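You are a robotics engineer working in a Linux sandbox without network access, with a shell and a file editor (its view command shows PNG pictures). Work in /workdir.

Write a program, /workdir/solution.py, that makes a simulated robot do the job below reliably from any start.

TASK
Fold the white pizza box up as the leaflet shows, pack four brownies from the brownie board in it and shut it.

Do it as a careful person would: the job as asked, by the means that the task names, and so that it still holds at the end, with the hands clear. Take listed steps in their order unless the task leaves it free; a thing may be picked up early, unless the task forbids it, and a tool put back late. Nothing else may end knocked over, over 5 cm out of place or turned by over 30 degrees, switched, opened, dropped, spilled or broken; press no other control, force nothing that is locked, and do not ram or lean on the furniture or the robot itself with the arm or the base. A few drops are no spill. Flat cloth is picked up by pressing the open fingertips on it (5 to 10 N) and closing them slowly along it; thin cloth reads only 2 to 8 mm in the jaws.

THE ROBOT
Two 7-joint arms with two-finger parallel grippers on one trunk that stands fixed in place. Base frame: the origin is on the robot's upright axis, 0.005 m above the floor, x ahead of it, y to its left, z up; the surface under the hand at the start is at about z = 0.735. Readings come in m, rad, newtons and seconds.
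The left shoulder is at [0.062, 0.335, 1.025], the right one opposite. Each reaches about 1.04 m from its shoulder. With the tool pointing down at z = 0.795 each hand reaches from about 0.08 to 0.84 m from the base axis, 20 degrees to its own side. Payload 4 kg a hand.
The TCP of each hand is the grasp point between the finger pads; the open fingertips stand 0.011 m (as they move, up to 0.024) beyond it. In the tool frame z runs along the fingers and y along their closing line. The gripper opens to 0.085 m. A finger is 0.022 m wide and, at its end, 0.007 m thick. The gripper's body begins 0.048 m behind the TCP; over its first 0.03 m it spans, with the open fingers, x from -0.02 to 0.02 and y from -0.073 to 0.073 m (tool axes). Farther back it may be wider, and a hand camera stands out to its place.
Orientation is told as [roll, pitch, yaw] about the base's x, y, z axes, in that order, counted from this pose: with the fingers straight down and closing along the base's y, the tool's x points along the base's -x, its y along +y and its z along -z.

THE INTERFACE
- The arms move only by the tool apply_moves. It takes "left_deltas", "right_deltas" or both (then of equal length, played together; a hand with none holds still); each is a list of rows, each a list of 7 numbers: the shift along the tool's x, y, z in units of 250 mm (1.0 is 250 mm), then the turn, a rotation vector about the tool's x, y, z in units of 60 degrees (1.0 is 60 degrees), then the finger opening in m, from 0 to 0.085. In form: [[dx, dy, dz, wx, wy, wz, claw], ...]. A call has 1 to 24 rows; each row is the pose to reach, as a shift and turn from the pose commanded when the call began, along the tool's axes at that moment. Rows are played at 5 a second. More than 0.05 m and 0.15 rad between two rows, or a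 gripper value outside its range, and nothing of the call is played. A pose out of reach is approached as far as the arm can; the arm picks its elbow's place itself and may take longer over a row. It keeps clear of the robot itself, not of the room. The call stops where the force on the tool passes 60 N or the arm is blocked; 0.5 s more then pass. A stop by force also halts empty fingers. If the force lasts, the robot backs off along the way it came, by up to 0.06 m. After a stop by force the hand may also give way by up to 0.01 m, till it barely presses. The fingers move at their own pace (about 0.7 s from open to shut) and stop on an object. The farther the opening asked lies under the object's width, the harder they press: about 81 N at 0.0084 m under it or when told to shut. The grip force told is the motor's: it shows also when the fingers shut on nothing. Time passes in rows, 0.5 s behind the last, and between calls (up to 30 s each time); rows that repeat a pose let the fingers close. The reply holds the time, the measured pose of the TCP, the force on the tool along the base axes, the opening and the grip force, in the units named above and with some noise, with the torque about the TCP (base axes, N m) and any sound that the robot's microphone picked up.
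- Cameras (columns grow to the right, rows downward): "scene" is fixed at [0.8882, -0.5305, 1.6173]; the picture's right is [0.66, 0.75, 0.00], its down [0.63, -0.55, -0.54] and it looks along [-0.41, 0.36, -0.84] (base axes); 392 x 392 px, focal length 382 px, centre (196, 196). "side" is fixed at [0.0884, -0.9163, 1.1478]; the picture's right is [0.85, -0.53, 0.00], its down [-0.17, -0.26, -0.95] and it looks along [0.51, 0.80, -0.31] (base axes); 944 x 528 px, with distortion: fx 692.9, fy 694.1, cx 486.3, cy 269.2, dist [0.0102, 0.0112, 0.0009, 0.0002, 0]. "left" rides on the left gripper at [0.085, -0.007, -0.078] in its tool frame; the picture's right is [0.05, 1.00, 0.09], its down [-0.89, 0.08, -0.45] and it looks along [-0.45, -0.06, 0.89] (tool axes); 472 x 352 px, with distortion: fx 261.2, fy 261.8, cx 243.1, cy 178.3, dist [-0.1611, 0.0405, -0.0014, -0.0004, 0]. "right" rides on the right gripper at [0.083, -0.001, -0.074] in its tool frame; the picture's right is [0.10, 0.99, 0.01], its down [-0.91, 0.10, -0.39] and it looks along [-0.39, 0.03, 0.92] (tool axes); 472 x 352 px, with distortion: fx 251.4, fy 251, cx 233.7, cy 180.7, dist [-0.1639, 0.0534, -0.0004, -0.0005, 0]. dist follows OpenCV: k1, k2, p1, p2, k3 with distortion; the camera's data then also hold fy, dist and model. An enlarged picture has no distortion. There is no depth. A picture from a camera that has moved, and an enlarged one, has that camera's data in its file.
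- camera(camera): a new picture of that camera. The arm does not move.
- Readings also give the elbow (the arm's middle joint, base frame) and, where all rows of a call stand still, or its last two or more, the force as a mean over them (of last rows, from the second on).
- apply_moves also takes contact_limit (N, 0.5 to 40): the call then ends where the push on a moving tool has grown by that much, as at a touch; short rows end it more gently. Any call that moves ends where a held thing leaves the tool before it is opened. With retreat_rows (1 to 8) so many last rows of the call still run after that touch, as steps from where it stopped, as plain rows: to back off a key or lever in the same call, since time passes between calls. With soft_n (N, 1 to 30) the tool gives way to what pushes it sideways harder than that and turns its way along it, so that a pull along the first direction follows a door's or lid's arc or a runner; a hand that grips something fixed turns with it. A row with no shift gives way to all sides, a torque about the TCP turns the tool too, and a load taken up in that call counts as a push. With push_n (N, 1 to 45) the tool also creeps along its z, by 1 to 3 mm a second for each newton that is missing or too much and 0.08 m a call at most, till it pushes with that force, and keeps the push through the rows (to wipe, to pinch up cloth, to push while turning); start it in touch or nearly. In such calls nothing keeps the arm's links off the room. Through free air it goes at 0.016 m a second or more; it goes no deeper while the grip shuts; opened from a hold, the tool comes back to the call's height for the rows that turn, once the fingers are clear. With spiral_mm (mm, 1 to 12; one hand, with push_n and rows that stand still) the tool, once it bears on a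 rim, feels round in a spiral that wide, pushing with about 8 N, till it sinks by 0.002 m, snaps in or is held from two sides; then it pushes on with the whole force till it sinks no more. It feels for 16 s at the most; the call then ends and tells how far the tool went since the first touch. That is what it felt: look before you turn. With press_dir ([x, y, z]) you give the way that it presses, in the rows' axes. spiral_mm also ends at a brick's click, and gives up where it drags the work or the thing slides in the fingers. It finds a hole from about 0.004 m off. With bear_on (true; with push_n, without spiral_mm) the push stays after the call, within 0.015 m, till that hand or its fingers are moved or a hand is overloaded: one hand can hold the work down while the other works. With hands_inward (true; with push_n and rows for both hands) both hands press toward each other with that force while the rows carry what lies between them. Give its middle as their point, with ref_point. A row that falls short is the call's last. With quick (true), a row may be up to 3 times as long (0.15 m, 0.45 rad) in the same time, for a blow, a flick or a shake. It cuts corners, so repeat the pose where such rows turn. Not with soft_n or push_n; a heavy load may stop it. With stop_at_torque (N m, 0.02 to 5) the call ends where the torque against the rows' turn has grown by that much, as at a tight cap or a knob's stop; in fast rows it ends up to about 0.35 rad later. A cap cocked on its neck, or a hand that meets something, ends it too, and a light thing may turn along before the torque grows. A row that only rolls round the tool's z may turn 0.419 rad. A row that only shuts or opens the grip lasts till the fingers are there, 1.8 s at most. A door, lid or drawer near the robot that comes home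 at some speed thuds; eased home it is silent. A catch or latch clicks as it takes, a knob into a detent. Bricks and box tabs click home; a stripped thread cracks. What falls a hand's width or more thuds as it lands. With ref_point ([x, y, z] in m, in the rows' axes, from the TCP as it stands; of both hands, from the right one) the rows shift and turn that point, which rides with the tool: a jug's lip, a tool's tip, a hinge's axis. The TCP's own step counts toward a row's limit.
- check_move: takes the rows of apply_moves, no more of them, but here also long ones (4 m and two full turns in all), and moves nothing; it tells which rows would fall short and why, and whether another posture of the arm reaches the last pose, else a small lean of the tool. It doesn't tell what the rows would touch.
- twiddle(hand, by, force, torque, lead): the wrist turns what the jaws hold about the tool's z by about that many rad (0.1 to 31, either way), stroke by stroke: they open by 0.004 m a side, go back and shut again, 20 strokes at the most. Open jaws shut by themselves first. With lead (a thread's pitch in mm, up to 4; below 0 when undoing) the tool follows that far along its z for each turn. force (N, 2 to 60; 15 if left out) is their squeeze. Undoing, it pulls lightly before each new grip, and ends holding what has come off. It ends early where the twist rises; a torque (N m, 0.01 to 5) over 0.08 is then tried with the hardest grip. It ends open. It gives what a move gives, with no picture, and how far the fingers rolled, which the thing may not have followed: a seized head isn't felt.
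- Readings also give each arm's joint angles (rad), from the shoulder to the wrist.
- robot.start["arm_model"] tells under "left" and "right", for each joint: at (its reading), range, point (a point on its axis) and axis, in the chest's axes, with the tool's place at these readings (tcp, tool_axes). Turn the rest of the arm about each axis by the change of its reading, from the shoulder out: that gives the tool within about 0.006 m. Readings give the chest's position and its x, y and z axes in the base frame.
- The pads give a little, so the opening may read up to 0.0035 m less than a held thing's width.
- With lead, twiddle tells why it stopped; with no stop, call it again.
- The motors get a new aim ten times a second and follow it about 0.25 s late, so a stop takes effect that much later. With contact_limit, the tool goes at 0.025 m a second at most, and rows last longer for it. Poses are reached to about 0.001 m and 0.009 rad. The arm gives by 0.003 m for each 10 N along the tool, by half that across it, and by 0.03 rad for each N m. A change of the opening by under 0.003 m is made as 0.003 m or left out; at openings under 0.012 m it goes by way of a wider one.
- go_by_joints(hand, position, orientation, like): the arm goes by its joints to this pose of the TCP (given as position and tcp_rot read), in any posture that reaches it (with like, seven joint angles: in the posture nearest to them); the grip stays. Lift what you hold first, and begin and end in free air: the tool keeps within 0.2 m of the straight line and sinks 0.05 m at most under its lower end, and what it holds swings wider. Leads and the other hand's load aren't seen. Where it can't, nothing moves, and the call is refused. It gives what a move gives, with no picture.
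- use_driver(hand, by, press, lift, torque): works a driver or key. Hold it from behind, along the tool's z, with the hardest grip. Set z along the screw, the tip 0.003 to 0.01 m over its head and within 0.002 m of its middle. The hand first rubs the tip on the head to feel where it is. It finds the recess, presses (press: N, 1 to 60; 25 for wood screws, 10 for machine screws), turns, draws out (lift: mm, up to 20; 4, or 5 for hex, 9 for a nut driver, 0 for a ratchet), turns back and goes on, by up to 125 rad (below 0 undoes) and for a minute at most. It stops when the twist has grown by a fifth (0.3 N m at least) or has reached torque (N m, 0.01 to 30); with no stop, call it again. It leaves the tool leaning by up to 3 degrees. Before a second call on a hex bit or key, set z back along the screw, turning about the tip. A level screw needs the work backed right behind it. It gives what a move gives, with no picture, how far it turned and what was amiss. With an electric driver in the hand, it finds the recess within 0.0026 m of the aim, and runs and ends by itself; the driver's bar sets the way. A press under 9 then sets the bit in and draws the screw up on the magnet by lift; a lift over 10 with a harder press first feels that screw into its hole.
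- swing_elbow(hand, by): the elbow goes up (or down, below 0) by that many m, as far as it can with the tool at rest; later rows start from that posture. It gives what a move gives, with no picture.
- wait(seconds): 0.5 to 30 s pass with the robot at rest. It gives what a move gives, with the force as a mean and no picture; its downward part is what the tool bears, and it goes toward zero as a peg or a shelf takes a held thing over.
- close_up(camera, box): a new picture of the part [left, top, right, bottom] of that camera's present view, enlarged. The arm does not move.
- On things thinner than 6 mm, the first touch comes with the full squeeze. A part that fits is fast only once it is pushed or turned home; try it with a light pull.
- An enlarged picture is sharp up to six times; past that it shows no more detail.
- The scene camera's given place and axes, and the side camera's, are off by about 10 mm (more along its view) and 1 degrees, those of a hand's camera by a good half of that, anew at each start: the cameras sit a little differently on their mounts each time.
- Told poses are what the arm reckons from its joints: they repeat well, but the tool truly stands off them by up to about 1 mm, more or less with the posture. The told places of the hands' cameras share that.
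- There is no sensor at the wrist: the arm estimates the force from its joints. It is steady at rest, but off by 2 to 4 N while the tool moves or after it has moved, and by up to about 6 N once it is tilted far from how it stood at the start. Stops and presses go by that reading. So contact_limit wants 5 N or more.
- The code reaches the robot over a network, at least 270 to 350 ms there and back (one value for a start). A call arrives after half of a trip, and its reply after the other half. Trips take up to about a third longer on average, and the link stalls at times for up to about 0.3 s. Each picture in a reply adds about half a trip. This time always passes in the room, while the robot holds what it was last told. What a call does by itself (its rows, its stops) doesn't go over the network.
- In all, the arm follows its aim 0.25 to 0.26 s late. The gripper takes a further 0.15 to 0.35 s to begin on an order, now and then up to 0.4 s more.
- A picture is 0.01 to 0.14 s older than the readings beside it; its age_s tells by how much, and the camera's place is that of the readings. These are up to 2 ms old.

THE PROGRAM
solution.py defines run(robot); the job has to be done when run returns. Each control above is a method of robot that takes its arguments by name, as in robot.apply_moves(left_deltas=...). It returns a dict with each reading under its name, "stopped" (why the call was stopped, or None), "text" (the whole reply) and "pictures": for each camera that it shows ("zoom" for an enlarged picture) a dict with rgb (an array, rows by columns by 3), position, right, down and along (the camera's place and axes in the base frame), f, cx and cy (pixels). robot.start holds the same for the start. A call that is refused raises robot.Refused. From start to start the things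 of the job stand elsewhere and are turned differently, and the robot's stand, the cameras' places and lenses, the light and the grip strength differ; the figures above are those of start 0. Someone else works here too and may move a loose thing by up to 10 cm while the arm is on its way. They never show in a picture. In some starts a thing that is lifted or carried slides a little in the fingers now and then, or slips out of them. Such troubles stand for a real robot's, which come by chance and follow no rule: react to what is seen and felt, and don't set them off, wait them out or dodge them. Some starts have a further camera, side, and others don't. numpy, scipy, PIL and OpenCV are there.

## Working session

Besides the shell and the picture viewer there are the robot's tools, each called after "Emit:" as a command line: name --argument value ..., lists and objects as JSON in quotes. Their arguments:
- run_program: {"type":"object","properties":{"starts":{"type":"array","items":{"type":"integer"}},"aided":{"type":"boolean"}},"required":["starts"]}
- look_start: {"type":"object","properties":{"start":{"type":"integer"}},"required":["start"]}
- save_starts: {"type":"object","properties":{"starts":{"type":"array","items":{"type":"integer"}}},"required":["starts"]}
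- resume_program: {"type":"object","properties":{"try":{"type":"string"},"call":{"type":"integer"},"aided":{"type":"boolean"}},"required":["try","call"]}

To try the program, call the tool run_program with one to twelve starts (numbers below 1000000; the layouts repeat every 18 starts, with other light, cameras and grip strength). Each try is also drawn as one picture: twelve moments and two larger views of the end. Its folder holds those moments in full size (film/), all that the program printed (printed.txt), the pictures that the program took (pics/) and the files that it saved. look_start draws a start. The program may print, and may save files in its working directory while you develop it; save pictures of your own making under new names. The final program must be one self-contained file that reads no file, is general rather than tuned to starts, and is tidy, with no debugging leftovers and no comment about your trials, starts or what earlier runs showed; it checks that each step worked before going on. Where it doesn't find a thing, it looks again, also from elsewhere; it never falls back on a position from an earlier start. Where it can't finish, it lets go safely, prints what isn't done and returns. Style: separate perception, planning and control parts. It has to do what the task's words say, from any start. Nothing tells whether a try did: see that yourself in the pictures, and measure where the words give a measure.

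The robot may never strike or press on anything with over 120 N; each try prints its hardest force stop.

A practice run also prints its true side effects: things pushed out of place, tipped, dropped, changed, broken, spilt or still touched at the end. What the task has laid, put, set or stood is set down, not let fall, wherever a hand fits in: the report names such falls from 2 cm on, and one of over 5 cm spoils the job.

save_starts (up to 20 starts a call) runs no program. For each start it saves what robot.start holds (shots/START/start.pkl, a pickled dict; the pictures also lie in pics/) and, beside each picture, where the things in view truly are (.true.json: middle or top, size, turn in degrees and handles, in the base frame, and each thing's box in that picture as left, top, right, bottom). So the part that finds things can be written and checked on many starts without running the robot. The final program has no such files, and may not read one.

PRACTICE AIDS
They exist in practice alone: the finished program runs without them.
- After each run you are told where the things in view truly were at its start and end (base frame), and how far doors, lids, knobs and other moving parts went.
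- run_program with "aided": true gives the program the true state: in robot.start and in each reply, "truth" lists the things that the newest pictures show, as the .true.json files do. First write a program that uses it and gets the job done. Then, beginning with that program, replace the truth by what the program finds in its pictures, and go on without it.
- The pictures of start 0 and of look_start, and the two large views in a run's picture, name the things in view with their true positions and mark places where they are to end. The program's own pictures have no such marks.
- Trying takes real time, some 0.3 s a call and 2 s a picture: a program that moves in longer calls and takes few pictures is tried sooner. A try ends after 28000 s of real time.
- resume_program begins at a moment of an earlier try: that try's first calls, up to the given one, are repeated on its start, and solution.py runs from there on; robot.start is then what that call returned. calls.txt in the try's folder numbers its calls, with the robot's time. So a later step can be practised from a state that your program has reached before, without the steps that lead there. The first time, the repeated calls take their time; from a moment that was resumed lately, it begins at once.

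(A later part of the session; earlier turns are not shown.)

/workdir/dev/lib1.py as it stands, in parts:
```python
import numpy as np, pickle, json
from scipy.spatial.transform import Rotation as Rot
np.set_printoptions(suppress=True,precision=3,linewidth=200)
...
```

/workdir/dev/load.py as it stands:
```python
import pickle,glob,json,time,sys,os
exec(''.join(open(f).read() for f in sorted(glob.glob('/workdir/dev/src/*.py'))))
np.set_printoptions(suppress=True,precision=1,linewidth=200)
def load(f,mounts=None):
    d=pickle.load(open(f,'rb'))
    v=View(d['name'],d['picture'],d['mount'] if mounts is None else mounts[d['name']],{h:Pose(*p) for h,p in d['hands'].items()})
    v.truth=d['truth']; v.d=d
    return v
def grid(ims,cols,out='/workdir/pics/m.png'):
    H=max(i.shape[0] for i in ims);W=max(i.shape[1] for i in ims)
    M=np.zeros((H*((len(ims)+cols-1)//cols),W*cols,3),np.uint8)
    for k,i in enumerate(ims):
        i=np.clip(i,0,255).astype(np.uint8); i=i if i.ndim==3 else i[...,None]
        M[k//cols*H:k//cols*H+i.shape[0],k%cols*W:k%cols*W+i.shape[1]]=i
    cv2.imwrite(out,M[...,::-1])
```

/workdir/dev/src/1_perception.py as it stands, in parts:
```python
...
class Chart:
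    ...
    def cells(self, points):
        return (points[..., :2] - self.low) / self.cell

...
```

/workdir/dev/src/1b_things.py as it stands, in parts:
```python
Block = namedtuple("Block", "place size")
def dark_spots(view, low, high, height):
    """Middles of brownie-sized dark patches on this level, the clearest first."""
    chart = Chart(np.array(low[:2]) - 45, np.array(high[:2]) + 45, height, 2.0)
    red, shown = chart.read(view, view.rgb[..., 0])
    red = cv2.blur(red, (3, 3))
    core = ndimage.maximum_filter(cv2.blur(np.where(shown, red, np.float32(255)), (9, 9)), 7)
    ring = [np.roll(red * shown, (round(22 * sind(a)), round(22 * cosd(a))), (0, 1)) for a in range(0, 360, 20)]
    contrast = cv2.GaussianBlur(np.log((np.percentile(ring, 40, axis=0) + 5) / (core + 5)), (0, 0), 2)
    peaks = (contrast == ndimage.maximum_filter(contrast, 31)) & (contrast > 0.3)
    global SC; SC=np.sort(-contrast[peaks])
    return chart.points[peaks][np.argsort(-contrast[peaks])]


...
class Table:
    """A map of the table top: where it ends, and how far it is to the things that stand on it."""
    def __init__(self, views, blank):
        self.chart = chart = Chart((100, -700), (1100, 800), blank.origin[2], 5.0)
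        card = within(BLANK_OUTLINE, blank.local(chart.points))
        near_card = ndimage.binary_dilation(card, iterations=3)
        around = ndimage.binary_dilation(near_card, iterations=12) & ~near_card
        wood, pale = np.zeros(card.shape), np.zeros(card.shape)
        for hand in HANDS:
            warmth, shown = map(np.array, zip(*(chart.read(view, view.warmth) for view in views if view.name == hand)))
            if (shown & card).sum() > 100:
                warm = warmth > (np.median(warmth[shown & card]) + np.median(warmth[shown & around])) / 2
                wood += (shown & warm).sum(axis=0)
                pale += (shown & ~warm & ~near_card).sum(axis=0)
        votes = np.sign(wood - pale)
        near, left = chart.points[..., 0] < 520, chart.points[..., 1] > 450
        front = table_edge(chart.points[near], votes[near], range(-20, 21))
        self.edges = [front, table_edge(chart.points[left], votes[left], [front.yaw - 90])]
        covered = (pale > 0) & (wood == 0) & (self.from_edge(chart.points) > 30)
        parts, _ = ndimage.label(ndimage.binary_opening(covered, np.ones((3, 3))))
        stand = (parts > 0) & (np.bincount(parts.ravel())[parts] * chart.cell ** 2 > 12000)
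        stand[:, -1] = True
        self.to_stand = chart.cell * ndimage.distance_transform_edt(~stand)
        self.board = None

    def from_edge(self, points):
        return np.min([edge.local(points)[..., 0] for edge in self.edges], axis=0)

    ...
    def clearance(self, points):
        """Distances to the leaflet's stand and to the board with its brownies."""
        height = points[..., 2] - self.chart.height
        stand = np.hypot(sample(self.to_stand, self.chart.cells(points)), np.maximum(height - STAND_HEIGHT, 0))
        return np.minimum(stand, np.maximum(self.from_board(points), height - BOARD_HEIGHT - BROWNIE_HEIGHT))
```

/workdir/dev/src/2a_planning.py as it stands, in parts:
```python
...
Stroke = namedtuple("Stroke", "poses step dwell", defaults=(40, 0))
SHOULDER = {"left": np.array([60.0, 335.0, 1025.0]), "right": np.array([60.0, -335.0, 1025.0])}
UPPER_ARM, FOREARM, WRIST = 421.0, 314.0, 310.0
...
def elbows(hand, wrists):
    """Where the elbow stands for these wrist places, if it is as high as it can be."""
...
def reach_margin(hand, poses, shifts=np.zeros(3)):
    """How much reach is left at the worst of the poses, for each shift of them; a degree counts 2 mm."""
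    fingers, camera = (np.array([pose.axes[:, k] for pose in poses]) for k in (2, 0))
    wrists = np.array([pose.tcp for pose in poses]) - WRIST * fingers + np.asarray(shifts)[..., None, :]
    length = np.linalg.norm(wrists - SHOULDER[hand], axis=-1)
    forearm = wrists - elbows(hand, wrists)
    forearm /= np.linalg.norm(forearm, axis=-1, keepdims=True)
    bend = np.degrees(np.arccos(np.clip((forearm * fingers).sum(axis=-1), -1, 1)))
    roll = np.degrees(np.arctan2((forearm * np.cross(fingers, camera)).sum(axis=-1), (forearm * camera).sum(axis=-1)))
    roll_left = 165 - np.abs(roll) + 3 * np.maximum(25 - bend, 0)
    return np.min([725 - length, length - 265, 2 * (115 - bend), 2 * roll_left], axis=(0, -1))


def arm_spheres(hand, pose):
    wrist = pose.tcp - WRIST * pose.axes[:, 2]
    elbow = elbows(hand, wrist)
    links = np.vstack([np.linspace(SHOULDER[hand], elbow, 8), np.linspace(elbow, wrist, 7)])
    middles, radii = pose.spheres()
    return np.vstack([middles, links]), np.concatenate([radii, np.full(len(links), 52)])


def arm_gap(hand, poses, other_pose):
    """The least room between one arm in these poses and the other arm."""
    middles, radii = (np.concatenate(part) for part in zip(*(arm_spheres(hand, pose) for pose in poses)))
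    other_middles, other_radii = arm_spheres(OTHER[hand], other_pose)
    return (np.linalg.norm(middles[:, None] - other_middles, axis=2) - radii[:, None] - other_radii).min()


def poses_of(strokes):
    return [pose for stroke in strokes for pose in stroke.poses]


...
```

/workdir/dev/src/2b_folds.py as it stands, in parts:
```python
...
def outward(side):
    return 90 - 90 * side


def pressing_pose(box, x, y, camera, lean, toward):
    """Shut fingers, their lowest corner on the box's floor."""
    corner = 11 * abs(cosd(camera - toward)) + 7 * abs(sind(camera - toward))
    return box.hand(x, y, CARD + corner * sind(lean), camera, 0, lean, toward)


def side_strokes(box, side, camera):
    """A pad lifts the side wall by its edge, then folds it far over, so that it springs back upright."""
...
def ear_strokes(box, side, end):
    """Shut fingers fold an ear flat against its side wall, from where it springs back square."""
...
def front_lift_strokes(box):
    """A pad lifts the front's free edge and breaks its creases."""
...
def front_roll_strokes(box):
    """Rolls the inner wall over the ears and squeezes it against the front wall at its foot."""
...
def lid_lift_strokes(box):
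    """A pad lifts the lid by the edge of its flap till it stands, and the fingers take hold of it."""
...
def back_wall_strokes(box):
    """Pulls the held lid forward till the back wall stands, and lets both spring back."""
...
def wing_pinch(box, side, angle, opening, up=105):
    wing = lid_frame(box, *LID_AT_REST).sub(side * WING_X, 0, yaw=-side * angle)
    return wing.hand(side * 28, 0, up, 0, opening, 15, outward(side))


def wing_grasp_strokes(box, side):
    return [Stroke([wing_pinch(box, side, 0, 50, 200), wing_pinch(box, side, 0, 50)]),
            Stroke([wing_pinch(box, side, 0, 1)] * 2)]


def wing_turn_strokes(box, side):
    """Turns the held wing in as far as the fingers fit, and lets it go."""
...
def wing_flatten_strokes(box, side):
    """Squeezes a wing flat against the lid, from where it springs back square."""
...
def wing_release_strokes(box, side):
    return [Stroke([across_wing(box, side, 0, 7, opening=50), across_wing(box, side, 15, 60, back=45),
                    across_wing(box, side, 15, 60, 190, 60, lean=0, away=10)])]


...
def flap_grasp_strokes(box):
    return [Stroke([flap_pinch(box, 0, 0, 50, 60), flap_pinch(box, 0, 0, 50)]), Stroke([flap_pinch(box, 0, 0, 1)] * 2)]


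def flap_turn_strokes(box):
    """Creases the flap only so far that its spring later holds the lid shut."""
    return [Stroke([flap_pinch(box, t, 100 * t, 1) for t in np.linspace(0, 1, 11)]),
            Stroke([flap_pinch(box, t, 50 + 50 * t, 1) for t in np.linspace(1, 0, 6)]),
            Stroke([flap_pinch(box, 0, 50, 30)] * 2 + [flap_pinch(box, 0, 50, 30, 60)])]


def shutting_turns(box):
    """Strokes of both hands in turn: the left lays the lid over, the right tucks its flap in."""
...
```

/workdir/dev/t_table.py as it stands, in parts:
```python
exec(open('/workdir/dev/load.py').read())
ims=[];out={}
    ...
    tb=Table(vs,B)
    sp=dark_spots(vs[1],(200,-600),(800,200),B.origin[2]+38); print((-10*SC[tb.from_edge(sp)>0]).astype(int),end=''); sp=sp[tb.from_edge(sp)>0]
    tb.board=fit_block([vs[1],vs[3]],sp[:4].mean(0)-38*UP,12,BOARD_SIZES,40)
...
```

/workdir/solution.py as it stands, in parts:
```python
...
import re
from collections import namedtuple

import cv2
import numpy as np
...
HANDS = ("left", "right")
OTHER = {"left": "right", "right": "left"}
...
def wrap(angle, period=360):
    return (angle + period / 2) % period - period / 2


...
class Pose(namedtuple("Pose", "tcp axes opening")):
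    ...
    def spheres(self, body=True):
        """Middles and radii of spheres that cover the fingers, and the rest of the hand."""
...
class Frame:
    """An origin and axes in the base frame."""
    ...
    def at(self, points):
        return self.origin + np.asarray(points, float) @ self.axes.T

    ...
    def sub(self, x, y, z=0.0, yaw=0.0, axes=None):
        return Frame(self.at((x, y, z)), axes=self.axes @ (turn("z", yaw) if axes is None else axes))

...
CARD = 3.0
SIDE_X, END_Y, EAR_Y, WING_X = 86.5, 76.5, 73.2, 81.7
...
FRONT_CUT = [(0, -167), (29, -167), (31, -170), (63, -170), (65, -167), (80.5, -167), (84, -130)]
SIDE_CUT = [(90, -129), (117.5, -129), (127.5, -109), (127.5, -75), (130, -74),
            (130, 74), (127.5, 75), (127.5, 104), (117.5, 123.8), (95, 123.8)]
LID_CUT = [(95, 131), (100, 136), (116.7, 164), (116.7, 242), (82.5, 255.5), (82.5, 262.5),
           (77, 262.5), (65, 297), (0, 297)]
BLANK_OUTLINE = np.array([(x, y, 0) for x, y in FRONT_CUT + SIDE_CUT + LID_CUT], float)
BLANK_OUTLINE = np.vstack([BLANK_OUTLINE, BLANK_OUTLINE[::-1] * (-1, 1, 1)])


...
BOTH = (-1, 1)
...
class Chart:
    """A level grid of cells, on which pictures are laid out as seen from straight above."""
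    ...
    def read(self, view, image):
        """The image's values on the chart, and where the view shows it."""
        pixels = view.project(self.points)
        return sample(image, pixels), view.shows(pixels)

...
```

View /workdir/pics/m.png

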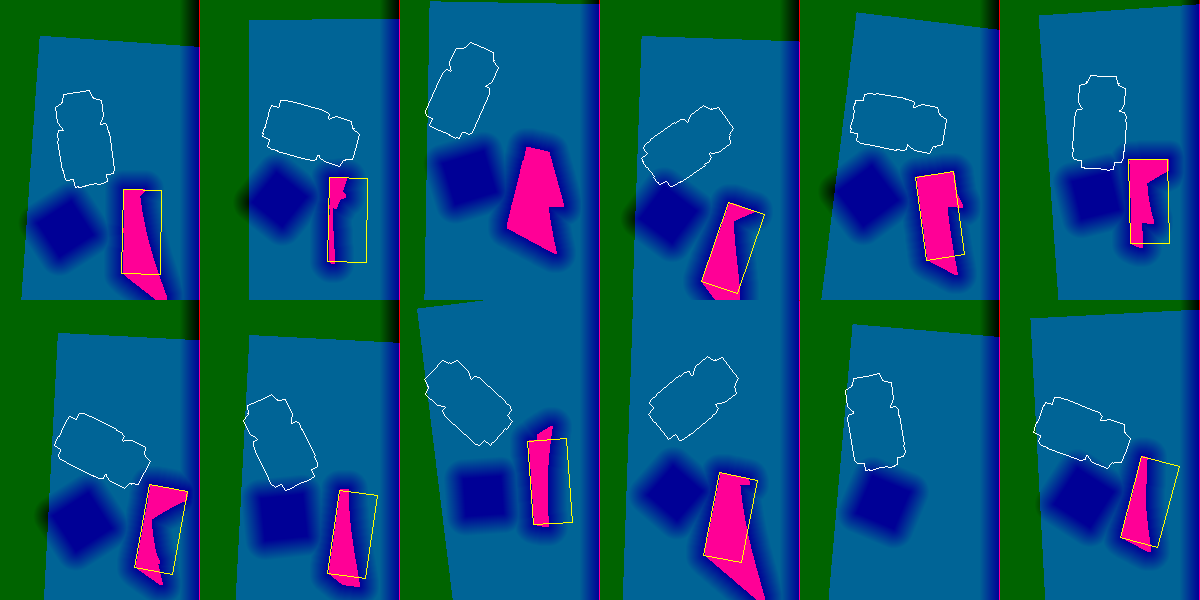

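```bash
cd /workdir; python3 - <<'E'
s=open('dev/src/1b_things.py').read()
s=s.replace("    global SC; SC=np.sort(-contrast[peaks])\n","")
s=s.replace("covered = (pale > 0) & (wood == 0) & (self.from_edge(chart.points) > 30)",
"far = (chart.points[..., 0] > 650) & (chart.points[..., 1] < 150) & ~near_card\n        covered = ((pale > 0) | far) & (wood == 0) & (self.from_edge(chart.points) > 30)")
open('dev/src/1b_things.py','w').write(s)
s=open('dev/t_table.py').read()
s=s.replace("print((-10*SC[tb.from_edge(sp)>0]).astype(int),end=''); ","").replace("from_edge(sp)>0","from_edge(sp)>25")
open('dev/t_table.py','w').write(s)
E
python3 dev/t_table.py | cut -c1-150
cat >> dev/load.py <<'E'
def tables():
    out={}
    for s,(d,o,yaw) in pickle.load(open('/workdir/dev/tables.pkl','rb')).items():
        t=Table.__new__(Table); t.__dict__.update(d); t.chart=Chart.__new__(Chart); t.chart.__dict__.update(d['chart'])
        t.edges=[Frame(*e) for e in d['edges']]; t.board=Block(Frame(*d['board'][:2]),d['board'][2]); out[s]=(t,Frame(o,yaw))
    return out
E
cat > dev/t1.py <<'E'
exec(open('/workdir/dev/load.py').read())
B=Frame((477,198,735),-92)
def rep(n,h,st,stance,B):
    P=poses_of(st); H=pressing_pose(B,*stance); print(n,len(P),'reach %.0f holder %.0f gap %.0f'%(reach_margin(h,P),reach_margin(OTHER[h],[H]),arm_gap(h,P,H)))
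for s,h in ((1,'right'),(-1,'left')):
    st=(-s*40,0,outward(s),25,outward(-s))
    rep('side',h,side_strokes(B,s,90),st,B); rep('ears',h,ear_strokes(B,s,1)+ear_strokes(B,s,-1),st,B)
for st in ((-35,30,135,25,135),(0,45,90,25,90),(0,45,135,25,135),(0,45,160,25,160),(0,45,-20,25,160),(0,45,-45,25,135)):
    rep('lift','right',front_lift_strokes(B),st,B); rep('roll','right',front_roll_strokes(B),st,B)
B=Frame((450,170,735),-30)
for st in ((0,-25,180,15,-90),(25,0,0,20,0),(0,-25,0,15,-90)):
    for n,k in (('lift',lid_lift_strokes(B)),('back',back_wall_strokes(B)),*((('wing%d'%s),wing_grasp_strokes(B,s)+wing_turn_strokes(B,s)) for s in BOTH),*((('flat%d'%s),wing_flatten_strokes(B,s)+wing_release_strokes(B,s)) for s in BOTH),('flap',flap_grasp_strokes(B)+flap_turn_strokes(B))):
        rep(n,'left',k,st,B)
for h in HANDS: print(h,reach_margin(h,poses_of([s for k,s in shutting_turns(B) if k==h])))
E
python3 dev/t1.py; grep -n "hold(" runs/03[5-9]_start2/solution.py runs/040_start2/solution.py | grep -v def
```

```text
18 4 board [-1.5  0.7] 0.0 -2.5 | [-0.1  0.   0.1 -3. ] [1.4 1.1 1.  4.1] 1.9s
19 4 board [ 0.8 -0.3] 0.0 -2.3 | [ 0.4 -0.2  0.4 -3.4] [1.9 1.9 5.  4. ] 1.8s
23 3 board [-1.2 -0.1] 0.0 -1.8 | [ 0.4  0.5  0.6 -2.2] [3.4 3.  4.  3.4] 1.8s
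25 4 board [-1.6 -1. ] 0.0 -3.5 | [ 0.8  0.3 -0.4 -1.2] [6.1 4.9 4.  7.3] 1.9s
26 4 board [0.5 1.2] 0.0 -1.8 | [ 0.7 -0.4  0.8 -3.4] [2.  1.9 4.  4.6] 1.8s
27 4 board [ 0.2 -0.7] 0.0 -2.3 | [ 0.   0.6  0.6 -1.5] [2.3 4.9 2.  6.8] 1.9s
28 4 board [0.4 0.3] -1.0 -2.8 | [ 0.2 -0.6  0.7 -2. ] [1.1 1.6 3.  2.6] 1.9s
29 4 board [-0.9  0.7] 0.0 -1.8 | [-0.3 -0.3  0.  -2.4] [ 4.9 11.3  4.   3.4] 1.8s
31 4 board [-1.3 -0.6] 1.0 -0.2 | [-0.5 -0.6  0.8 -2. ] [3.  4.4 3.  4.8] 1.9s
32 4 board [-0.9  1. ] 0.0 -2.3 | [ 0.2  0.1  1.3 -3.1] [1.3 0.8 4.  3.5] 1.8s
33 4 board [-1.5 -1.1] 0.0 -1.5 | [ 0.3 -0.3  1.  -1.8] [3.7 1.1 4.  3.4] 1.8s
35 4 board [-0.8  0.6] 0.0 -2.8 | [-0.3 -0.3  0.8 -2. ] [1.  0.9 3.  2.4] 1.8s
side 30 reach 96 holder 59 gap -41
ears 48 reach 74 holder 59 gap 6
side 30 reach 149 holder 170 gap -41
ears 48 reach 52 holder 170 gap 6
lift 24 reach 51 holder 104 gap 5
roll 54 reach 21 holder 104 gap 0
lift 24 reach 51 holder 73 gap -45
roll 54 reach 21 holder 73 gap -63
lift 24 reach 51 holder 102 gap -11
roll 54 reach 21 holder 102 gap -13
lift 24 reach 51 holder 127 gap -16
roll 54 reach 21 holder 127 gap -18
lift 24 reach 51 holder 64 gap -35
roll 54 reach 21 holder 64 gap -36
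lift 24 reach 51 holder 41 gap -32
roll 54 reach 21 holder 41 gap -34
lift 21 reach 103 holder 122 gap 41
back 13 reach 61 holder 122 gap 2
wing-1 30 reach 99 holder 122 gap 103
wing1 30 reach -20 holder 122 gap 49
flat-1 25 reach 16 holder 122 gap 47
flat1 25 reach 22 holder 122 gap 76
flap 24 reach 70 holder 122 gap -62
lift 21 reach 103 holder 53 gap 20
back 13 reach 61 holder 53 gap -34
wing-1 30 reach 99 holder 53 gap 98
wing1 30 reach -20 holder 53 gap -44
flat-1 25 reach 16 holder 53 gap 87
flat1 25 reach 22 holder 53 gap -24
flap 24 reach 70 holder 53 gap -2
lift 21 reach 103 holder 177 gap 41
back 13 reach 61 holder 177 gap 2
wing-1 30 reach 99 holder 177 gap 103
wing1 30 reach -20 holder 177 gap 49
flat-1 25 reach 16 holder 177 gap 60
flat1 25 reach 22 holder 177 gap 63
flap 24 reach 70 holder 177 gap -62
left 84.58815010232237
right 14.8497815180786
runs/035_start2/solution.py:196:    hold(a,B,o,-s*40,0,out,25,out+180,32)
runs/035_start2/solution.py:361:    hold(a,B,o,-s*35,190,out,25,out+180,38)
runs/035_start2/solution.py:367:  hold(a,B,'right',20,160,135,25,-45,38)
runs/036_start2/solution.py:196:    hold(a,B,o,-s*40,0,out,25,out+180,32)
runs/036_start2/solution.py:361:    hold(a,B,o,-s*35,190,out,25,out+180,38)
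runs/036_start2/solution.py:367:  hold(a,B,'right',20,160,135,25,-45,38)
runs/037_start2/solution.py:197:    hold(a,B,o,-s*40,0,out,25,out+180,32)
runs/037_start2/solution.py:362:    hold(a,B,o,-s*35,190,out,25,out+180,38)
runs/037_start2/solution.py:368:  hold(a,B,'right',20,160,135,25,-45,38)
runs/038_start2/solution.py:197:    hold(a,B,o,-s*40,0,out,25,out+180,32)
runs/038_start2/solution.py:362:    hold(a,B,o,-s*35,190,out,25,out+180,38)
runs/038_start2/solution.py:368:  hold(a,B,'right',20,160,135,25,-45,38)
runs/039_start2/solution.py:197:    hold(a,B,o,-s*40,0,out,25,out+180,32)
runs/039_start2/solution.py:362:    hold(a,B,o,-s*35,190,out,25,out+180,38)
runs/039_start2/solution.py:368:  hold(a,B,'right',20,160,135,25,-45,38)
runs/039_start2/solution.py:513:    sync(a,'right'); hold(a,B,'right',25,0,180,20,0,30)
runs/040_start2/solution.py:197:    hold(a,B,o,-s*40,0,out,25,out+180,32)
runs/040_start2/solution.py:362:    hold(a,B,o,-s*35,190,out,25,out+180,38)
runs/040_start2/solution.py:368:  hold(a,B,'right',20,160,135,25,-45,38)
runs/040_start2/solution.py:533:    sync(a,'right'); a.go(right=[B.pose(25,-20,100,c,0,20,0) for c in (180,90,0)]); hold(a,B,'right',25,0,0,20,0,30)
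```

```bash
cd /workdir; cat > dev/src/2c_places.py <<'E'


# Where the box has to lie for the folds, and how the other hand holds it down.

Work = namedtuple("Work", "hand parts stances")


def stances(spots, headings, leans=(25,)):
    return [(x, y, toward + roll, lean, toward)
            for (x, y), toward, lean, roll in itertools.product(spots, headings, leans, (0, 180))]


def side_stances(side):
    return stances([(-side * 40, 0)], outward(-side) + np.array([0, -30, 30, -60, 60]))


def near_hand(side):
    return "right" if side > 0 else "left"


def side_work(side, hand, camera):
    return Work(hand, [partial(side_strokes, side=side, camera=camera)], side_stances(side))


def ears_work(side):
    parts = [partial(ear_strokes, side=side, end=end) for end in BOTH] + [partial(upright_strokes, side=side)]
    return Work(near_hand(side), parts, side_stances(side))


def wing_work(side):
    parts = (wing_grasp_strokes, wing_turn_strokes, wing_flatten_strokes, wing_release_strokes)
    return Work("left", [partial(part, side=side) for part in parts], TRAY_STANCES)


TRAY_STANCES = stances([(0, -25)], (-90, -120, -60), (20,)) + stances([(25, 0)], (0, -30), (20,))
FRONT_WORK = Work("right", [front_lift_strokes, front_roll_strokes, front_seat_strokes],
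                  stances([(0, 45), (-20, 38)], (135, 155)))
LID_WORK = Work("left", [lid_lift_strokes, back_wall_strokes], TRAY_STANCES)
FLAP_WORK = Work("left", [flap_grasp_strokes, flap_turn_strokes], TRAY_STANCES)


def margin(table, hand, poses, shifts=np.zeros(3)):
    """What is left of reach, of room round the hand and of table under low fingers, for each shift."""
    middles, radii = (np.concatenate(part) for part in zip(*(pose.spheres() for pose in poses)))
    middles = middles + np.asarray(shifts)[..., None, :]
    aloft = 10 * np.maximum(middles[..., 2] - table.chart.height - 15, 0)
    room = np.minimum(table.clearance(middles) - radii + 10, 2 * table.from_edge(middles) + aloft)
    return np.minimum(reach_margin(hand, poses, shifts), room.min(axis=-1))


def work_margins(table, box, work, shifts=np.zeros(3)):
    """Margins of the working hand, and of the holding hand in each of its stances."""
    poses = poses_of([stroke for part in work.parts for stroke in part(box)])[::2]
    holding = [pressing_pose(box, *stance) for stance in work.stances]
    gaps = arm_gaps(work.hand, poses, holding)
    return margin(table, work.hand, poses, shifts), np.array(
        [np.minimum(margin(table, OTHER[work.hand], [pose], shifts), gap) for pose, gap in zip(holding, gaps)])


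def work_margin(table, box, work, shifts=np.zeros(3)):
    working, holding = work_margins(table, box, work, shifts)
    return np.minimum(working, holding.max(axis=0))


def best_stance(table, box, work):
    return work.stances[np.minimum(work_margins(table, box, work)[1], 35).argmax()]


def best_side(table, box, sides):
    """The side wall to raise next, and the work that does it with the most room."""
    options = [(side, side_work(side, hand, camera)) for side in sides
               for hand in (near_hand(side), near_hand(-side)) for camera in (90, -90)]
    return max(options, key=lambda option: min(work_margin(table, box, option[1]), 35))


def best_place(table, works, outline, yaws):
    """The place for the box that leaves these works the most room."""
    middle = np.array([480, 160, table.chart.height])
    shifts = np.array([(x, y, 0) for x in range(-90, 140, 10) for y in range(-140, 150, 10)])
    floor = np.array([(x * SIDE_X, y * END_Y, 0) for x in BOTH for y in BOTH])
    best = (np.inf, None)
    for yaw in yaws:
        box = Frame(middle, yaw)
        card, corners = (box.at(points) + shifts[:, None] for points in (outline, floor))
        margins = [work_margin(table, box, work, shifts) for work in works]
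        margins += [2 * table.clearance(card).min(axis=1) - 20, table.from_edge(card).min(axis=1) + 50,
                    2 * table.from_edge(corners).min(axis=1) + 10]
        strain = np.exp(-np.clip(margins, -300, 100) / 12).sum(axis=0)
        if strain.min() < best[0]:
            best = (strain.min(), Frame(middle + shifts[strain.argmin()], yaw))
            global DBG; DBG = np.array(margins)[:, strain.argmin()]
    return best[1]


def sliding_way(table, grips, outline, start, goal):
    """The grip and the places by which the box is slid to open ground, turned there and slid to the goal."""
    pivot = (outline.min(axis=0) + outline.max(axis=0)) / 2
    first, last = start.at(pivot), goal.at(pivot)
    yaws = start.yaw + wrap(goal.yaw - start.yaw) * np.clip(np.arange(-4, 13) / 8, 0, 1)
    best = (np.inf, None)
    for x, y in itertools.product(range(-120, 121, 30), range(-60, 181, 30)):
        via = (first + last) / 2 + (x, y, 0)
        middles = np.vstack([np.linspace(first, via, 5), [via] * 7, np.linspace(via, last, 5)])
        places = [Frame(middle, yaw).sub(*-pivot) for middle, yaw in zip(middles, yaws)]
        card = np.array([place.at(outline) for place in places])
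        room = np.concatenate([table.clearance(card).min(axis=1), table.from_edge(card).min(axis=1) + 25])
        cost = np.exp(-room / 10).sum() + np.linalg.norm(np.diff(middles, axis=0), axis=1).sum() / 500
        for grip in grips:
            strain = cost + 10 * np.exp(-margin(table, grip.hand, [grip.pose(place) for place in places]) / 15)
            if strain < best[0]:
                best = (strain, (grip, places))
    return best[1]


class WallGrip(namedtuple("WallGrip", "hand x y camera thickness")):
    """A hold on a standing wall, by which the box is slid."""

    def pose(self, box, play=-2, height=18):
        return box.hand(self.x, self.y, height, self.camera, self.thickness + play)


def side_grips(side):
    return [WallGrip(hand, side * SIDE_X, 0, camera, CARD) for hand in HANDS for camera in (90, -90)]


TRAY_GRIPS = [WallGrip("right", 0, 3.5 - END_Y, camera, 3 * CARD) for camera in (180, 0)]
E
python3 - <<'E'
import re
p='/workdir/dev/src/0_geometry.py'; s=open(p).read()
s=s.replace("from collections import namedtuple\n","from collections import namedtuple\nfrom functools import partial\n")
s=s.replace('''BLANK_OUTLINE = np.array([(x, y, 0) for x, y in FRONT_CUT + SIDE_CUT + LID_CUT], float)
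BLANK_OUTLINE = np.vstack([BLANK_OUTLINE, BLANK_OUTLINE[::-1] * (-1, 1, 1)])
''','''

def mirrored_outline(corners):
    half = np.array([(x, y, 0) for x, y in corners], float)
    half = np.vstack([np.linspace(a, b, int(np.linalg.norm(b - a) // 20) + 2)[1:] for a, b in zip(half, half[1:])])
    return np.vstack([half, half[::-1] * (-1, 1, 1)])


BLANK_OUTLINE = mirrored_outline(FRONT_CUT + SIDE_CUT + LID_CUT)
TRAY_OUTLINE = mirrored_outline([(0, -79), (90, -79), (90, 120)] + LID_CUT)
''')
open(p,'w').write(s)
p='/workdir/dev/src/2a_planning.py'; s=open(p).read()
a=s.index('def arm_gap('); b=s.index('def poses_of')
s=s[:a]+'''def arm_gaps(hand, poses, other_poses):
    """The room between one arm in all these poses and the other arm in each of its own."""
    middles, radii = (np.concatenate(part) for part in zip(*(arm_spheres(hand, pose) for pose in poses)))
    others = [arm_spheres(OTHER[hand], pose) for pose in other_poses]
    return [(cdist(middles, other) - radii[:, None] - other_radii).min() + 30 for other, other_radii in others]


'''+s[b:]
s=s.replace("np.min([725 - length, length - 265, 2 * (115 - bend), 2 * roll_left], axis=(0, -1))","np.min([725 - length, length - 265, 2 * (115 - bend), 2 * roll_left], axis=(0, -1))")
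open(p,'w').write(s)
p='/workdir/dev/src/0_geometry.py'; s=open(p).read()
s=s.replace("from scipy.spatial.transform","from scipy.spatial.distance import cdist\nfrom scipy.spatial.transform")
open(p,'w').write(s)
E
cat > dev/t1.py <<'E'
exec(open('/workdir/dev/load.py').read())
def parts(hand,poses):
    fingers, camera = (np.array([pose.axes[:, k] for pose in poses]) for k in (2, 0))
    wrists = np.array([pose.tcp for pose in poses]) - WRIST * fingers
    length = np.linalg.norm(wrists - SHOULDER[hand], axis=-1)
    forearm = wrists - elbows(hand, wrists)
    forearm /= np.linalg.norm(forearm, axis=-1, keepdims=True)
    bend = np.degrees(np.arccos(np.clip((forearm * fingers).sum(axis=-1), -1, 1)))
    roll = np.degrees(np.arctan2((forearm * np.cross(fingers, camera)).sum(axis=-1), (forearm * camera).sum(axis=-1)))
    print(length.astype(int),bend.astype(int),roll.astype(int),sep='\n')
B=Frame((450,170,735),-30)
parts('left',poses_of(wing_grasp_strokes(B,1)+wing_turn_strokes(B,1)))
for s in BOTH: parts('left',poses_of(wing_flatten_strokes(B,s)+wing_release_strokes(B,s)))
parts('right',poses_of([s for k,s in shutting_turns(B) if k=='right']))
B=Frame((477,198,735),-92)
parts('right',poses_of(front_roll_strokes(B))[::2])
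d=pickle.load(open('shots/0/start.pkl','rb'))
m=d['arm_model']['left']
print(m if not isinstance(m,dict) else {k:v for k,v in m.items()})
E
python3 dev/t1.py
```

```text
[733 696 698 698 698 692 685 677 667 656 645 632 619 619 604 589 574 560 546 533 522 512 512 533 560 589 619 619 619 660]
[125 101 102 102 102 100  97  94  91  87  84  80  76  76  72  68  64  61  57  54  52  49  49  54  61  68  76  76  76  92]
[ -25  -27  -27  -27  -27  -34  -41  -47  -54  -61  -67  -74  -81  -81  -89  -97 -105 -114 -123 -133 -144 -155 -155 -133 -114  -97  -81  -81  -81  -83]
[418 390 315 280 287 287 292 292 292 292 293 294 294 294 295 296 297 299 300 301 303 303 302 306 462]
[56 46 23 18 19 19 19 19 19 19 19 19 19 19 19 20 20 20 20 20 20 20 20 21 62]
[ -92  -92 -151 -148 -153 -153 -147 -142 -137 -132 -126 -121 -115 -115 -109 -102  -96  -88  -81  -77  -78  -78  -79 -101  -44]
[651 633 697 682 682 682 680 679 678 678 677 676 675 675 673 672 671 671 670 670 670 671 668 678 603]
[ 79  71 104 101 101 101 101 100 100 100 100 100 100 100 100  99  99  99  99  99  99  99  98 100  74]
[ 34  34  39  44  51  51  47  43  39  35  30  25  21  21  15  10   4  -2  -9 -13 -13 -13 -13   0  -6]
[304 304 324 279 368 429 416 402 405 408 413 417 413 409 382 449 515 506 504]
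[35 45 42 48  9 11  8  6  6  6  6  6  5  6  8 23 35 29 27]
[ 85  90  88  91 -27 -49 -36  -5   0   0  -2  -5  13  33  51 -70 -76 -76 -75]
[613 613 605 633 655 656 702 700 698 695 693 690 690 647 646 644 643 642 642 642 641 640 640 639 638 638 637]
[64 64 59 65 68 66 85 85 84 83 83 82 82 63 62 61 60 60 60 60 60 59 59 59 59 59 59]
[23 23 23 28 32 32 40 39 39 39 39 39 39 31 31 31 31 31 31 31 31 30 30 30 30 30 30]
{'at': [0.38415, 0.46967, -0.33824, 1.42489, 0.15795, 1.27479, 2.40768], 'range': [[-3.05433, 3.05433], [-2.19911, 2.19911], [-3.05433, 3.05433], [0.03491, 2.53073], [-3.05433, 3.05433], [-2.04204, 2.04204], [-3.05433, 3.05433]], 'point': [[0.06, 0.33, -0.1284], [0.062, 0.335, 0.0], [0.1527, 0.3052, 0.1876], [0.237, 0.2646, 0.3762], [0.3809, 0.1262, 0.3161], [0.4559, 0.0582, 0.2851], [0.4557, 0.0582, 0.1176]], 'axis': [[0.0, 0.0, -1.0], [0.3748, 0.9271, 0.0], [0.4196, -0.1696, 0.8917], [0.6279, 0.7637, -0.1502], [0.7096, -0.6409, -0.2928], [0.6704, 0.742, 0.0002], [-0.0006, 0.0009, -1.0]], 'slides': [False, False, False, False, False, False, False], 'tcp': [0.4556, 0.0583, -0.0244], 'tool_axes': [[-1.0, 0.0008, 0.0006], [0.0008, 1.0, 0.0009], [-0.0006, 0.0009, -1.0]]}
```

```bash
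cd /workdir; python3 - <<'E'
p='/workdir/dev/src/2a_planning.py'; s=open(p).read()
s=s.replace("np.min([725 - length, length - 265, 2 * (115 - bend), 2 * roll_left], axis=(0, -1))","np.min([733 - length, length - 250, 3 * (116 - bend), 2 * roll_left], axis=(0, -1))").replace("roll_left = 165","roll_left = 172")
open(p,'w').write(s)
p='/workdir/dev/src/2b_folds.py'; s=open(p).read()
s=s.replace("Stroke([wing_pinch(box, side, 0, 50, 200), wing_pinch(box, side, 0, 50)])","Stroke([box.hand(side * 112, 160, 215, 0, 50)] + [wing_pinch(box, side, 0, 50, up) for up in (138, 105)])")
open(p,'w').write(s)
E
cat > dev/t_plan.py <<'E'
exec(open('/workdir/dev/load.py').read())
ims=[]
for s,(tb,B) in tables().items():
    t0=time.time()
    side,w=best_side(tb,B,BOTH)
    print(s,'edge %.0f'%(400-tb.from_edge(np.array([400,150,740.]))),'side',side,w.hand,w.parts[0].keywords['camera'],'%.0f'%work_margin(tb,B,w),np.array(best_stance(tb,B,w))[2:],end=' | ')
    F=best_place(tb,[side_work(-side,near_hand(-side),90),ears_work(1),ears_work(-1),FRONT_WORK],BLANK_OUTLINE,range(-125,-60,10))
    print(F.origin[:2].astype(int),round(F.yaw),DBG.astype(int),end=' | ')
    g,way=sliding_way(tb,side_grips(side),BLANK_OUTLINE,B,F)
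    print(g.hand,g.camera,'%.0f'%margin(tb,g.hand,[g.pose(p) for p in way]),end=' | ')
    L=best_place(tb,[LID_WORK,wing_work(1),wing_work(-1),FLAP_WORK],TRAY_OUTLINE,range(-40,25,10))
    print(L.origin[:2].astype(int),round(L.yaw),DBG.astype(int),[int(margin(tb,h,poses_of([s for k,s in shutting_turns(L) if k==h]))) for h in HANDS],end=' | ')
    g,way2=sliding_way(tb,TRAY_GRIPS,TRAY_OUTLINE,F,L)
    print(g.camera,'%.0f'%margin(tb,g.hand,[g.pose(p) for p in way2]),'%.1fs'%(time.time()-t0))
    im=np.zeros(tb.to_stand.shape+(3,)); im[...,2]=(tb.from_edge(tb.chart.points)>0)*150; im[...,0]=(tb.to_stand==0)*255; im[...,1]=(tb.clearance(tb.chart.points)>0)*100
    im=im.astype(np.uint8)
    for P,O,c in [(p,BLANK_OUTLINE,(0,0,0)) for p in way]+[(B,BLANK_OUTLINE,(255,255,255)),(F,BLANK_OUTLINE,(255,255,0)),(L,TRAY_OUTLINE,(255,0,0))]:
        cv2.polylines(im,[tb.chart.cells(P.at(O)).astype(np.int32)],True,c)
    ims.append(im[::-1])
grid(ims,6)
E
python3 dev/t_plan.py
```

```text
18 edge 264 side 1 left 90 37 [180  25 180] | [490 110] -95 [ 37  82  82  26 127 107 311] | left 90 92 | [420 110] -40 [ 71  31  35  45 385  89  98] [128, -43] | 180 147 3.8s
19 edge 340 side -1 left 90 37 [ 0 25  0] | [540 140] -95 [ 37  53  56  26 101  75 242] | left 90 161 | [480 210] -20 [ 68  28  32  45 341  78  75] [128, 47] | 180 59 3.7s
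23 edge 234 side 1 left 90 26 [240  25 240] | [450 220] -95 [ 34  38  54  26  66  90 274] | left 90 53 | [470 220] -20 [ 48  35  31  45 130 173 265] [125, 5] | 180 50 3.7s
25 edge 289 side -1 left 90 37 [ 0 25  0] | [520 140] -95 [ 37  82  82  26 101 107 310] | left 90 190 | [450 170] -30 [ 68  32  35  45 390  93 105] [125, 29] | 180 101 3.8s
26 edge 309 side -1 left 90 37 [ 0 25  0] | [510 170] -95 [ 37  49  56  26 132  75 245] | left 90 219 | [450 170] -30 [ 68  32  33  45 169  74  66] [127, 29] | 180 55 3.9s
27 edge 330 side -1 right 90 26 [60 25 60] | [510 180] -105 [ 37  57  82  21  49  47 172] | left 90 122 | [470 220] -20 [ 68  35  32  45 387  80  78] [124, 67] | 180 55 3.8s
28 edge 362 side -1 left 90 37 [ 0 25  0] | [560 110] -95 [ 37  67  81  26  62  77 251] | left 90 157 | [470  50] -10 [ 71  27  33  32 229  64  46] [149, 36] | 180 67 3.8s
29 edge 320 side -1 right 90 37 [ 0 25  0] | [520 140] -95 [ 37  82  82  26  95  77 251] | left 90 30 | [470 230] -20 [ 68  35  29  41 592  86  90] [127, 110] | 180 94 3.7s
31 edge 258 side -1 right 90 37 [ 0 25  0] | [440 230] -95 [ 37  82  46  26  73  61 207] | left 90 25 | [450 170] -30 [ 68  31  37  45 277 124 168] [123, 29] | 180 80 3.7s
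32 edge 241 side -1 left 90 35 [-30  25 -30] | [460 210] -95 [ 37  70  57  26 205  93 282] | left 90 144 | [450 170] -30 [ 68  31  37  45 168 141 202] [123, 29] | 180 77 3.7s
33 edge 315 side -1 right 90 37 [ 0 25  0] | [510 150] -95 [ 37  66  57  26  55  74 246] | left 90 78 | [450 170] -30 [ 68  32  32  45 267  68  55] [128, 29] | 180 72 3.8s
35 edge 279 side -1 left 90 37 [ 0 25  0] | [470 210] -95 [ 37  82  63  26 211  67 222] | left 90 175 | [450 170] -30 [ 68  32  33  45 185 103 125] [127, 29] | 180 74 3.7s
```

View /workdir/pics/m.png

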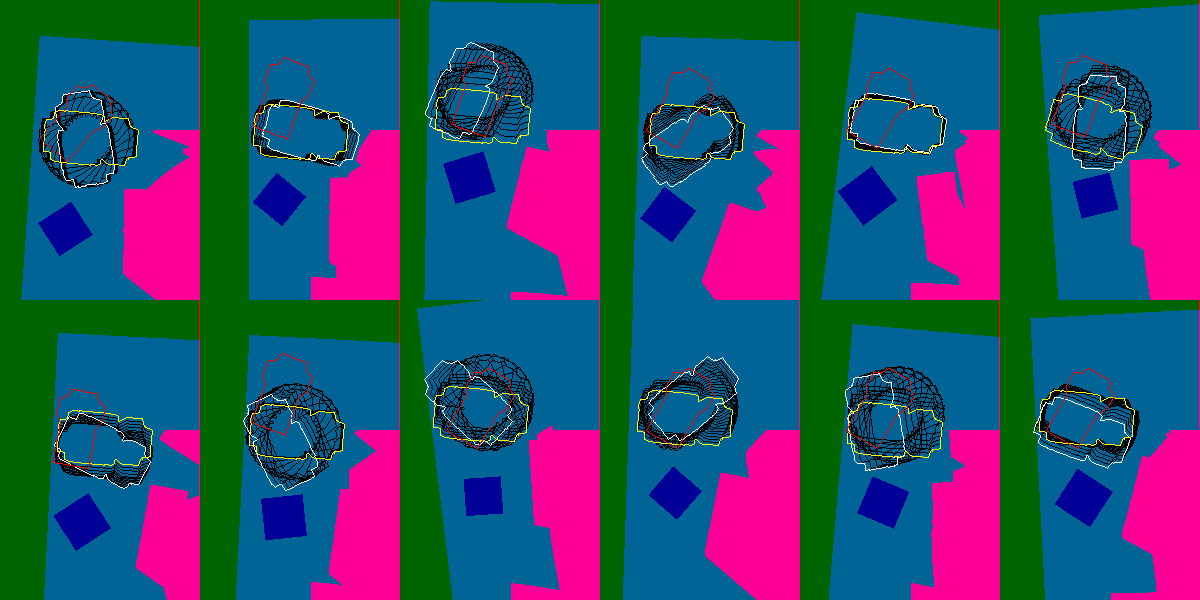

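```bash
cd /workdir; grep -h -A1 "out of reach" runs/*/printed.txt | cut -c1-420 | head -14; grep -h "commanded pose is now" runs/*/printed.txt | sed 's/[0-9.]\+/N/g' | sort | uniq -c | cut -c1-300; python3 - <<'E'
exec(open('/workdir/dev/load.py').read())
for r in sorted(glob.glob('runs/047_*')):
    t=[x for x in pickle.load(open(r+'/v002.pkl','rb'))['truth'] if x['name']=='white pizza box'][0]
    s=open(r+'/printed.txt').read()
    z=float(re.search(r'calib \S+ \[(.*?)\]',s).group(1).split()[2]); m=re.search(r'touch \[(.*?)\]',s)
    zt=t['centre'][2]*1000-1.5
    print(r[-2:],'%.1f'%(z-zt),[round(float(v)+z-zt,1) for v in re.findall(r'\((-?[\d.]+)\)',m.group(1))] if m else None,end='; ')
E
```

```text
OFF right 56.08554645529317 5.331329826642572 ['time: 187.2', 'right hand out of reach, approached as far as the arm can: row 7 (row 7: the arm would meet the other arm; short by 0.009 m and 0.017 rad)', "right joints allow a turn about the tool's z of: [4.014, 0.0]"]
clear t187 r [-25.   -0.1  44.1] g0.0 F [ 0.  1. -2.]  box 477 198 y-92 t0
--
NOTE 330.6 ['left hand out of reach, approached as far as the arm can: row 11 (row 11: joint 6 at its end (1 is at the shoulder); short by 0.002 m and 0.07 rad)'] []
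OFF left 97.03643043836149 47.5738538655166 ['time: 330.6', 'left hand out of reach, approached as far as the arm can: row 11 (row 11: joint 6 at its end (1 is at the shoulder); short by 0.002 m and 0.07 rad)', "left joints allow a turn about the tool's z of: [2.967, -3.142]"]
astride t330 l [ 91.6  59.6 179.4] g64.8 F [0. 1. 1.]  box 451 172 y-30 t0
--
NOTE 340.6 ['left hand out of reach, approached as far as the arm can: row 2 (row 2: joint 6 at its end (1 is at the shoulder); short by 0.008 m and 0.087 rad)'] []
OFF left 25.965345963783317 57.02141243254136 ['time: 340.6', 'left hand out of reach, approached as far as the arm can: row 2 (row 2: joint 6 at its end (1 is at the shoulder); short by 0.008 m and 0.087 rad)', "left joints allow a turn about the tool's z of: [1.92, -4.363]"]
set t340 l [ 78.7  15.5 197.7] g57.2 F [-1.  1.  1.]  box 451 172 y-30 t0
--
NOTE 331.2 ['left hand out of reach, approached as far as the arm can: row 14 (row 14: joint 6 at its end (1 is at the shoulder); short by 0.005 m and 0.105 rad)'] []
OFF left 85.81807314660722 21.090992279084997 ['time: 331.2', 'left hand out of reach, approached as far as the arm can: row 14 (row 14: joint 6 at its end (1 is at the shoulder); short by 0.005 m and 0.105 rad)', "left joints allow a turn about the tool's z of: [3.316, -2.793]"]
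OFF left 85.46708668009892 21.135581080744938 ['time: 332.6', "left joints allow a turn about the tool's z of: [3.316, -2.618]"]
      2  N N N: NOTE N ['stopped in row N (right hand): the held thing left the tool; the commanded pose is now the measured one']
      1  N N N: pre -N N [] | shut N N [] | NOTE N ['stopped in row N (right hand): the held thing left the tool; the commanded pose is now the measured one']
      1 NOTE N  ['hardest press of base, trunk or arm so far: N N\nstops so far: N, the hardest at N N\nstopped in row N (right hand): the force on the tool passed its limit at N N (the readings are from after the stop) (forearm on the other arm); the commanded pose is now the measured one'] []
      2 NOTE N  ['stopped in row N (right hand): the held thing left the tool; the commanded pose is now the measured one'] []
      4 NOTE N ['stopped in row N (left hand): the force on the tool passed its limit at N N (the readings are from after the stop); the commanded pose is now the measured one']
      2 NOTE N ['stopped in row N (left hand): the force on the tool passed its limit at N N (the readings are from after the stop); the commanded pose is now the measured one'] []
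      4 NOTE N ['stopped in row N (left hand): the held thing left the tool; the commanded pose is now the measured one'] []
      7 NOTE N ['stopped in row N (right hand): the held thing left the tool; the commanded pose is now the measured one']
      1 NOTE N ['stopped in row N (right hand): the held thing left the tool; the commanded pose is now the measured one'] []
      2 OFF left N N ['time: N', "left joints allow a turn about the tool's z of: [N, -N]", 'stops so far: N, the hardest at N N', 'stopped in row N (left hand): the force on the tool passed its limit at N N (the readings are from after the stop); the commanded pose is now the measured one']
      2 OFF right N N ['time: N', "right joints allow a turn about the tool's z of: [N, -N]", 'stopped in row N (right hand): the held thing left the tool; the commanded pose is now the measured one']
      1 OFF right N N ['time: N', "right joints allow a turn about the tool's z of: [N, -N]", 'the right forearm leant on something, up to N N', 'hardest press of base, trunk or arm so far: N N', 'stops so far: N, the hardest at N N', 'stopped in row N (right hand): the force on the tool passed its 
      1 pre N N [N] | shut N N [N] | up N N [N] | held N N [N] | NOTE N ['stopped in row N (right hand): the held thing left the tool; the commanded pose is now the measured one']
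18 0.4 [-1.2, -1.3]; 19 -1.7 [-1.5, -1.5]; 23 0.2 [-1.6, -2.6]; 25 0.1 [-0.9, -1.3]; 26 0.3 [-1.1, -1.7]; 27 0.9 [-1.2, -1.2]; 28 -0.6 [-1.1, -1.9]; 29 1.9 [-1.0, -0.9]; 31 0.9 [62.9, 82.0]; 32 -0.3 [-1.2, -1.6]; 33 -0.6 [5.1, -1.8]; 35 0.9 [-1.1, -1.5]; 
```

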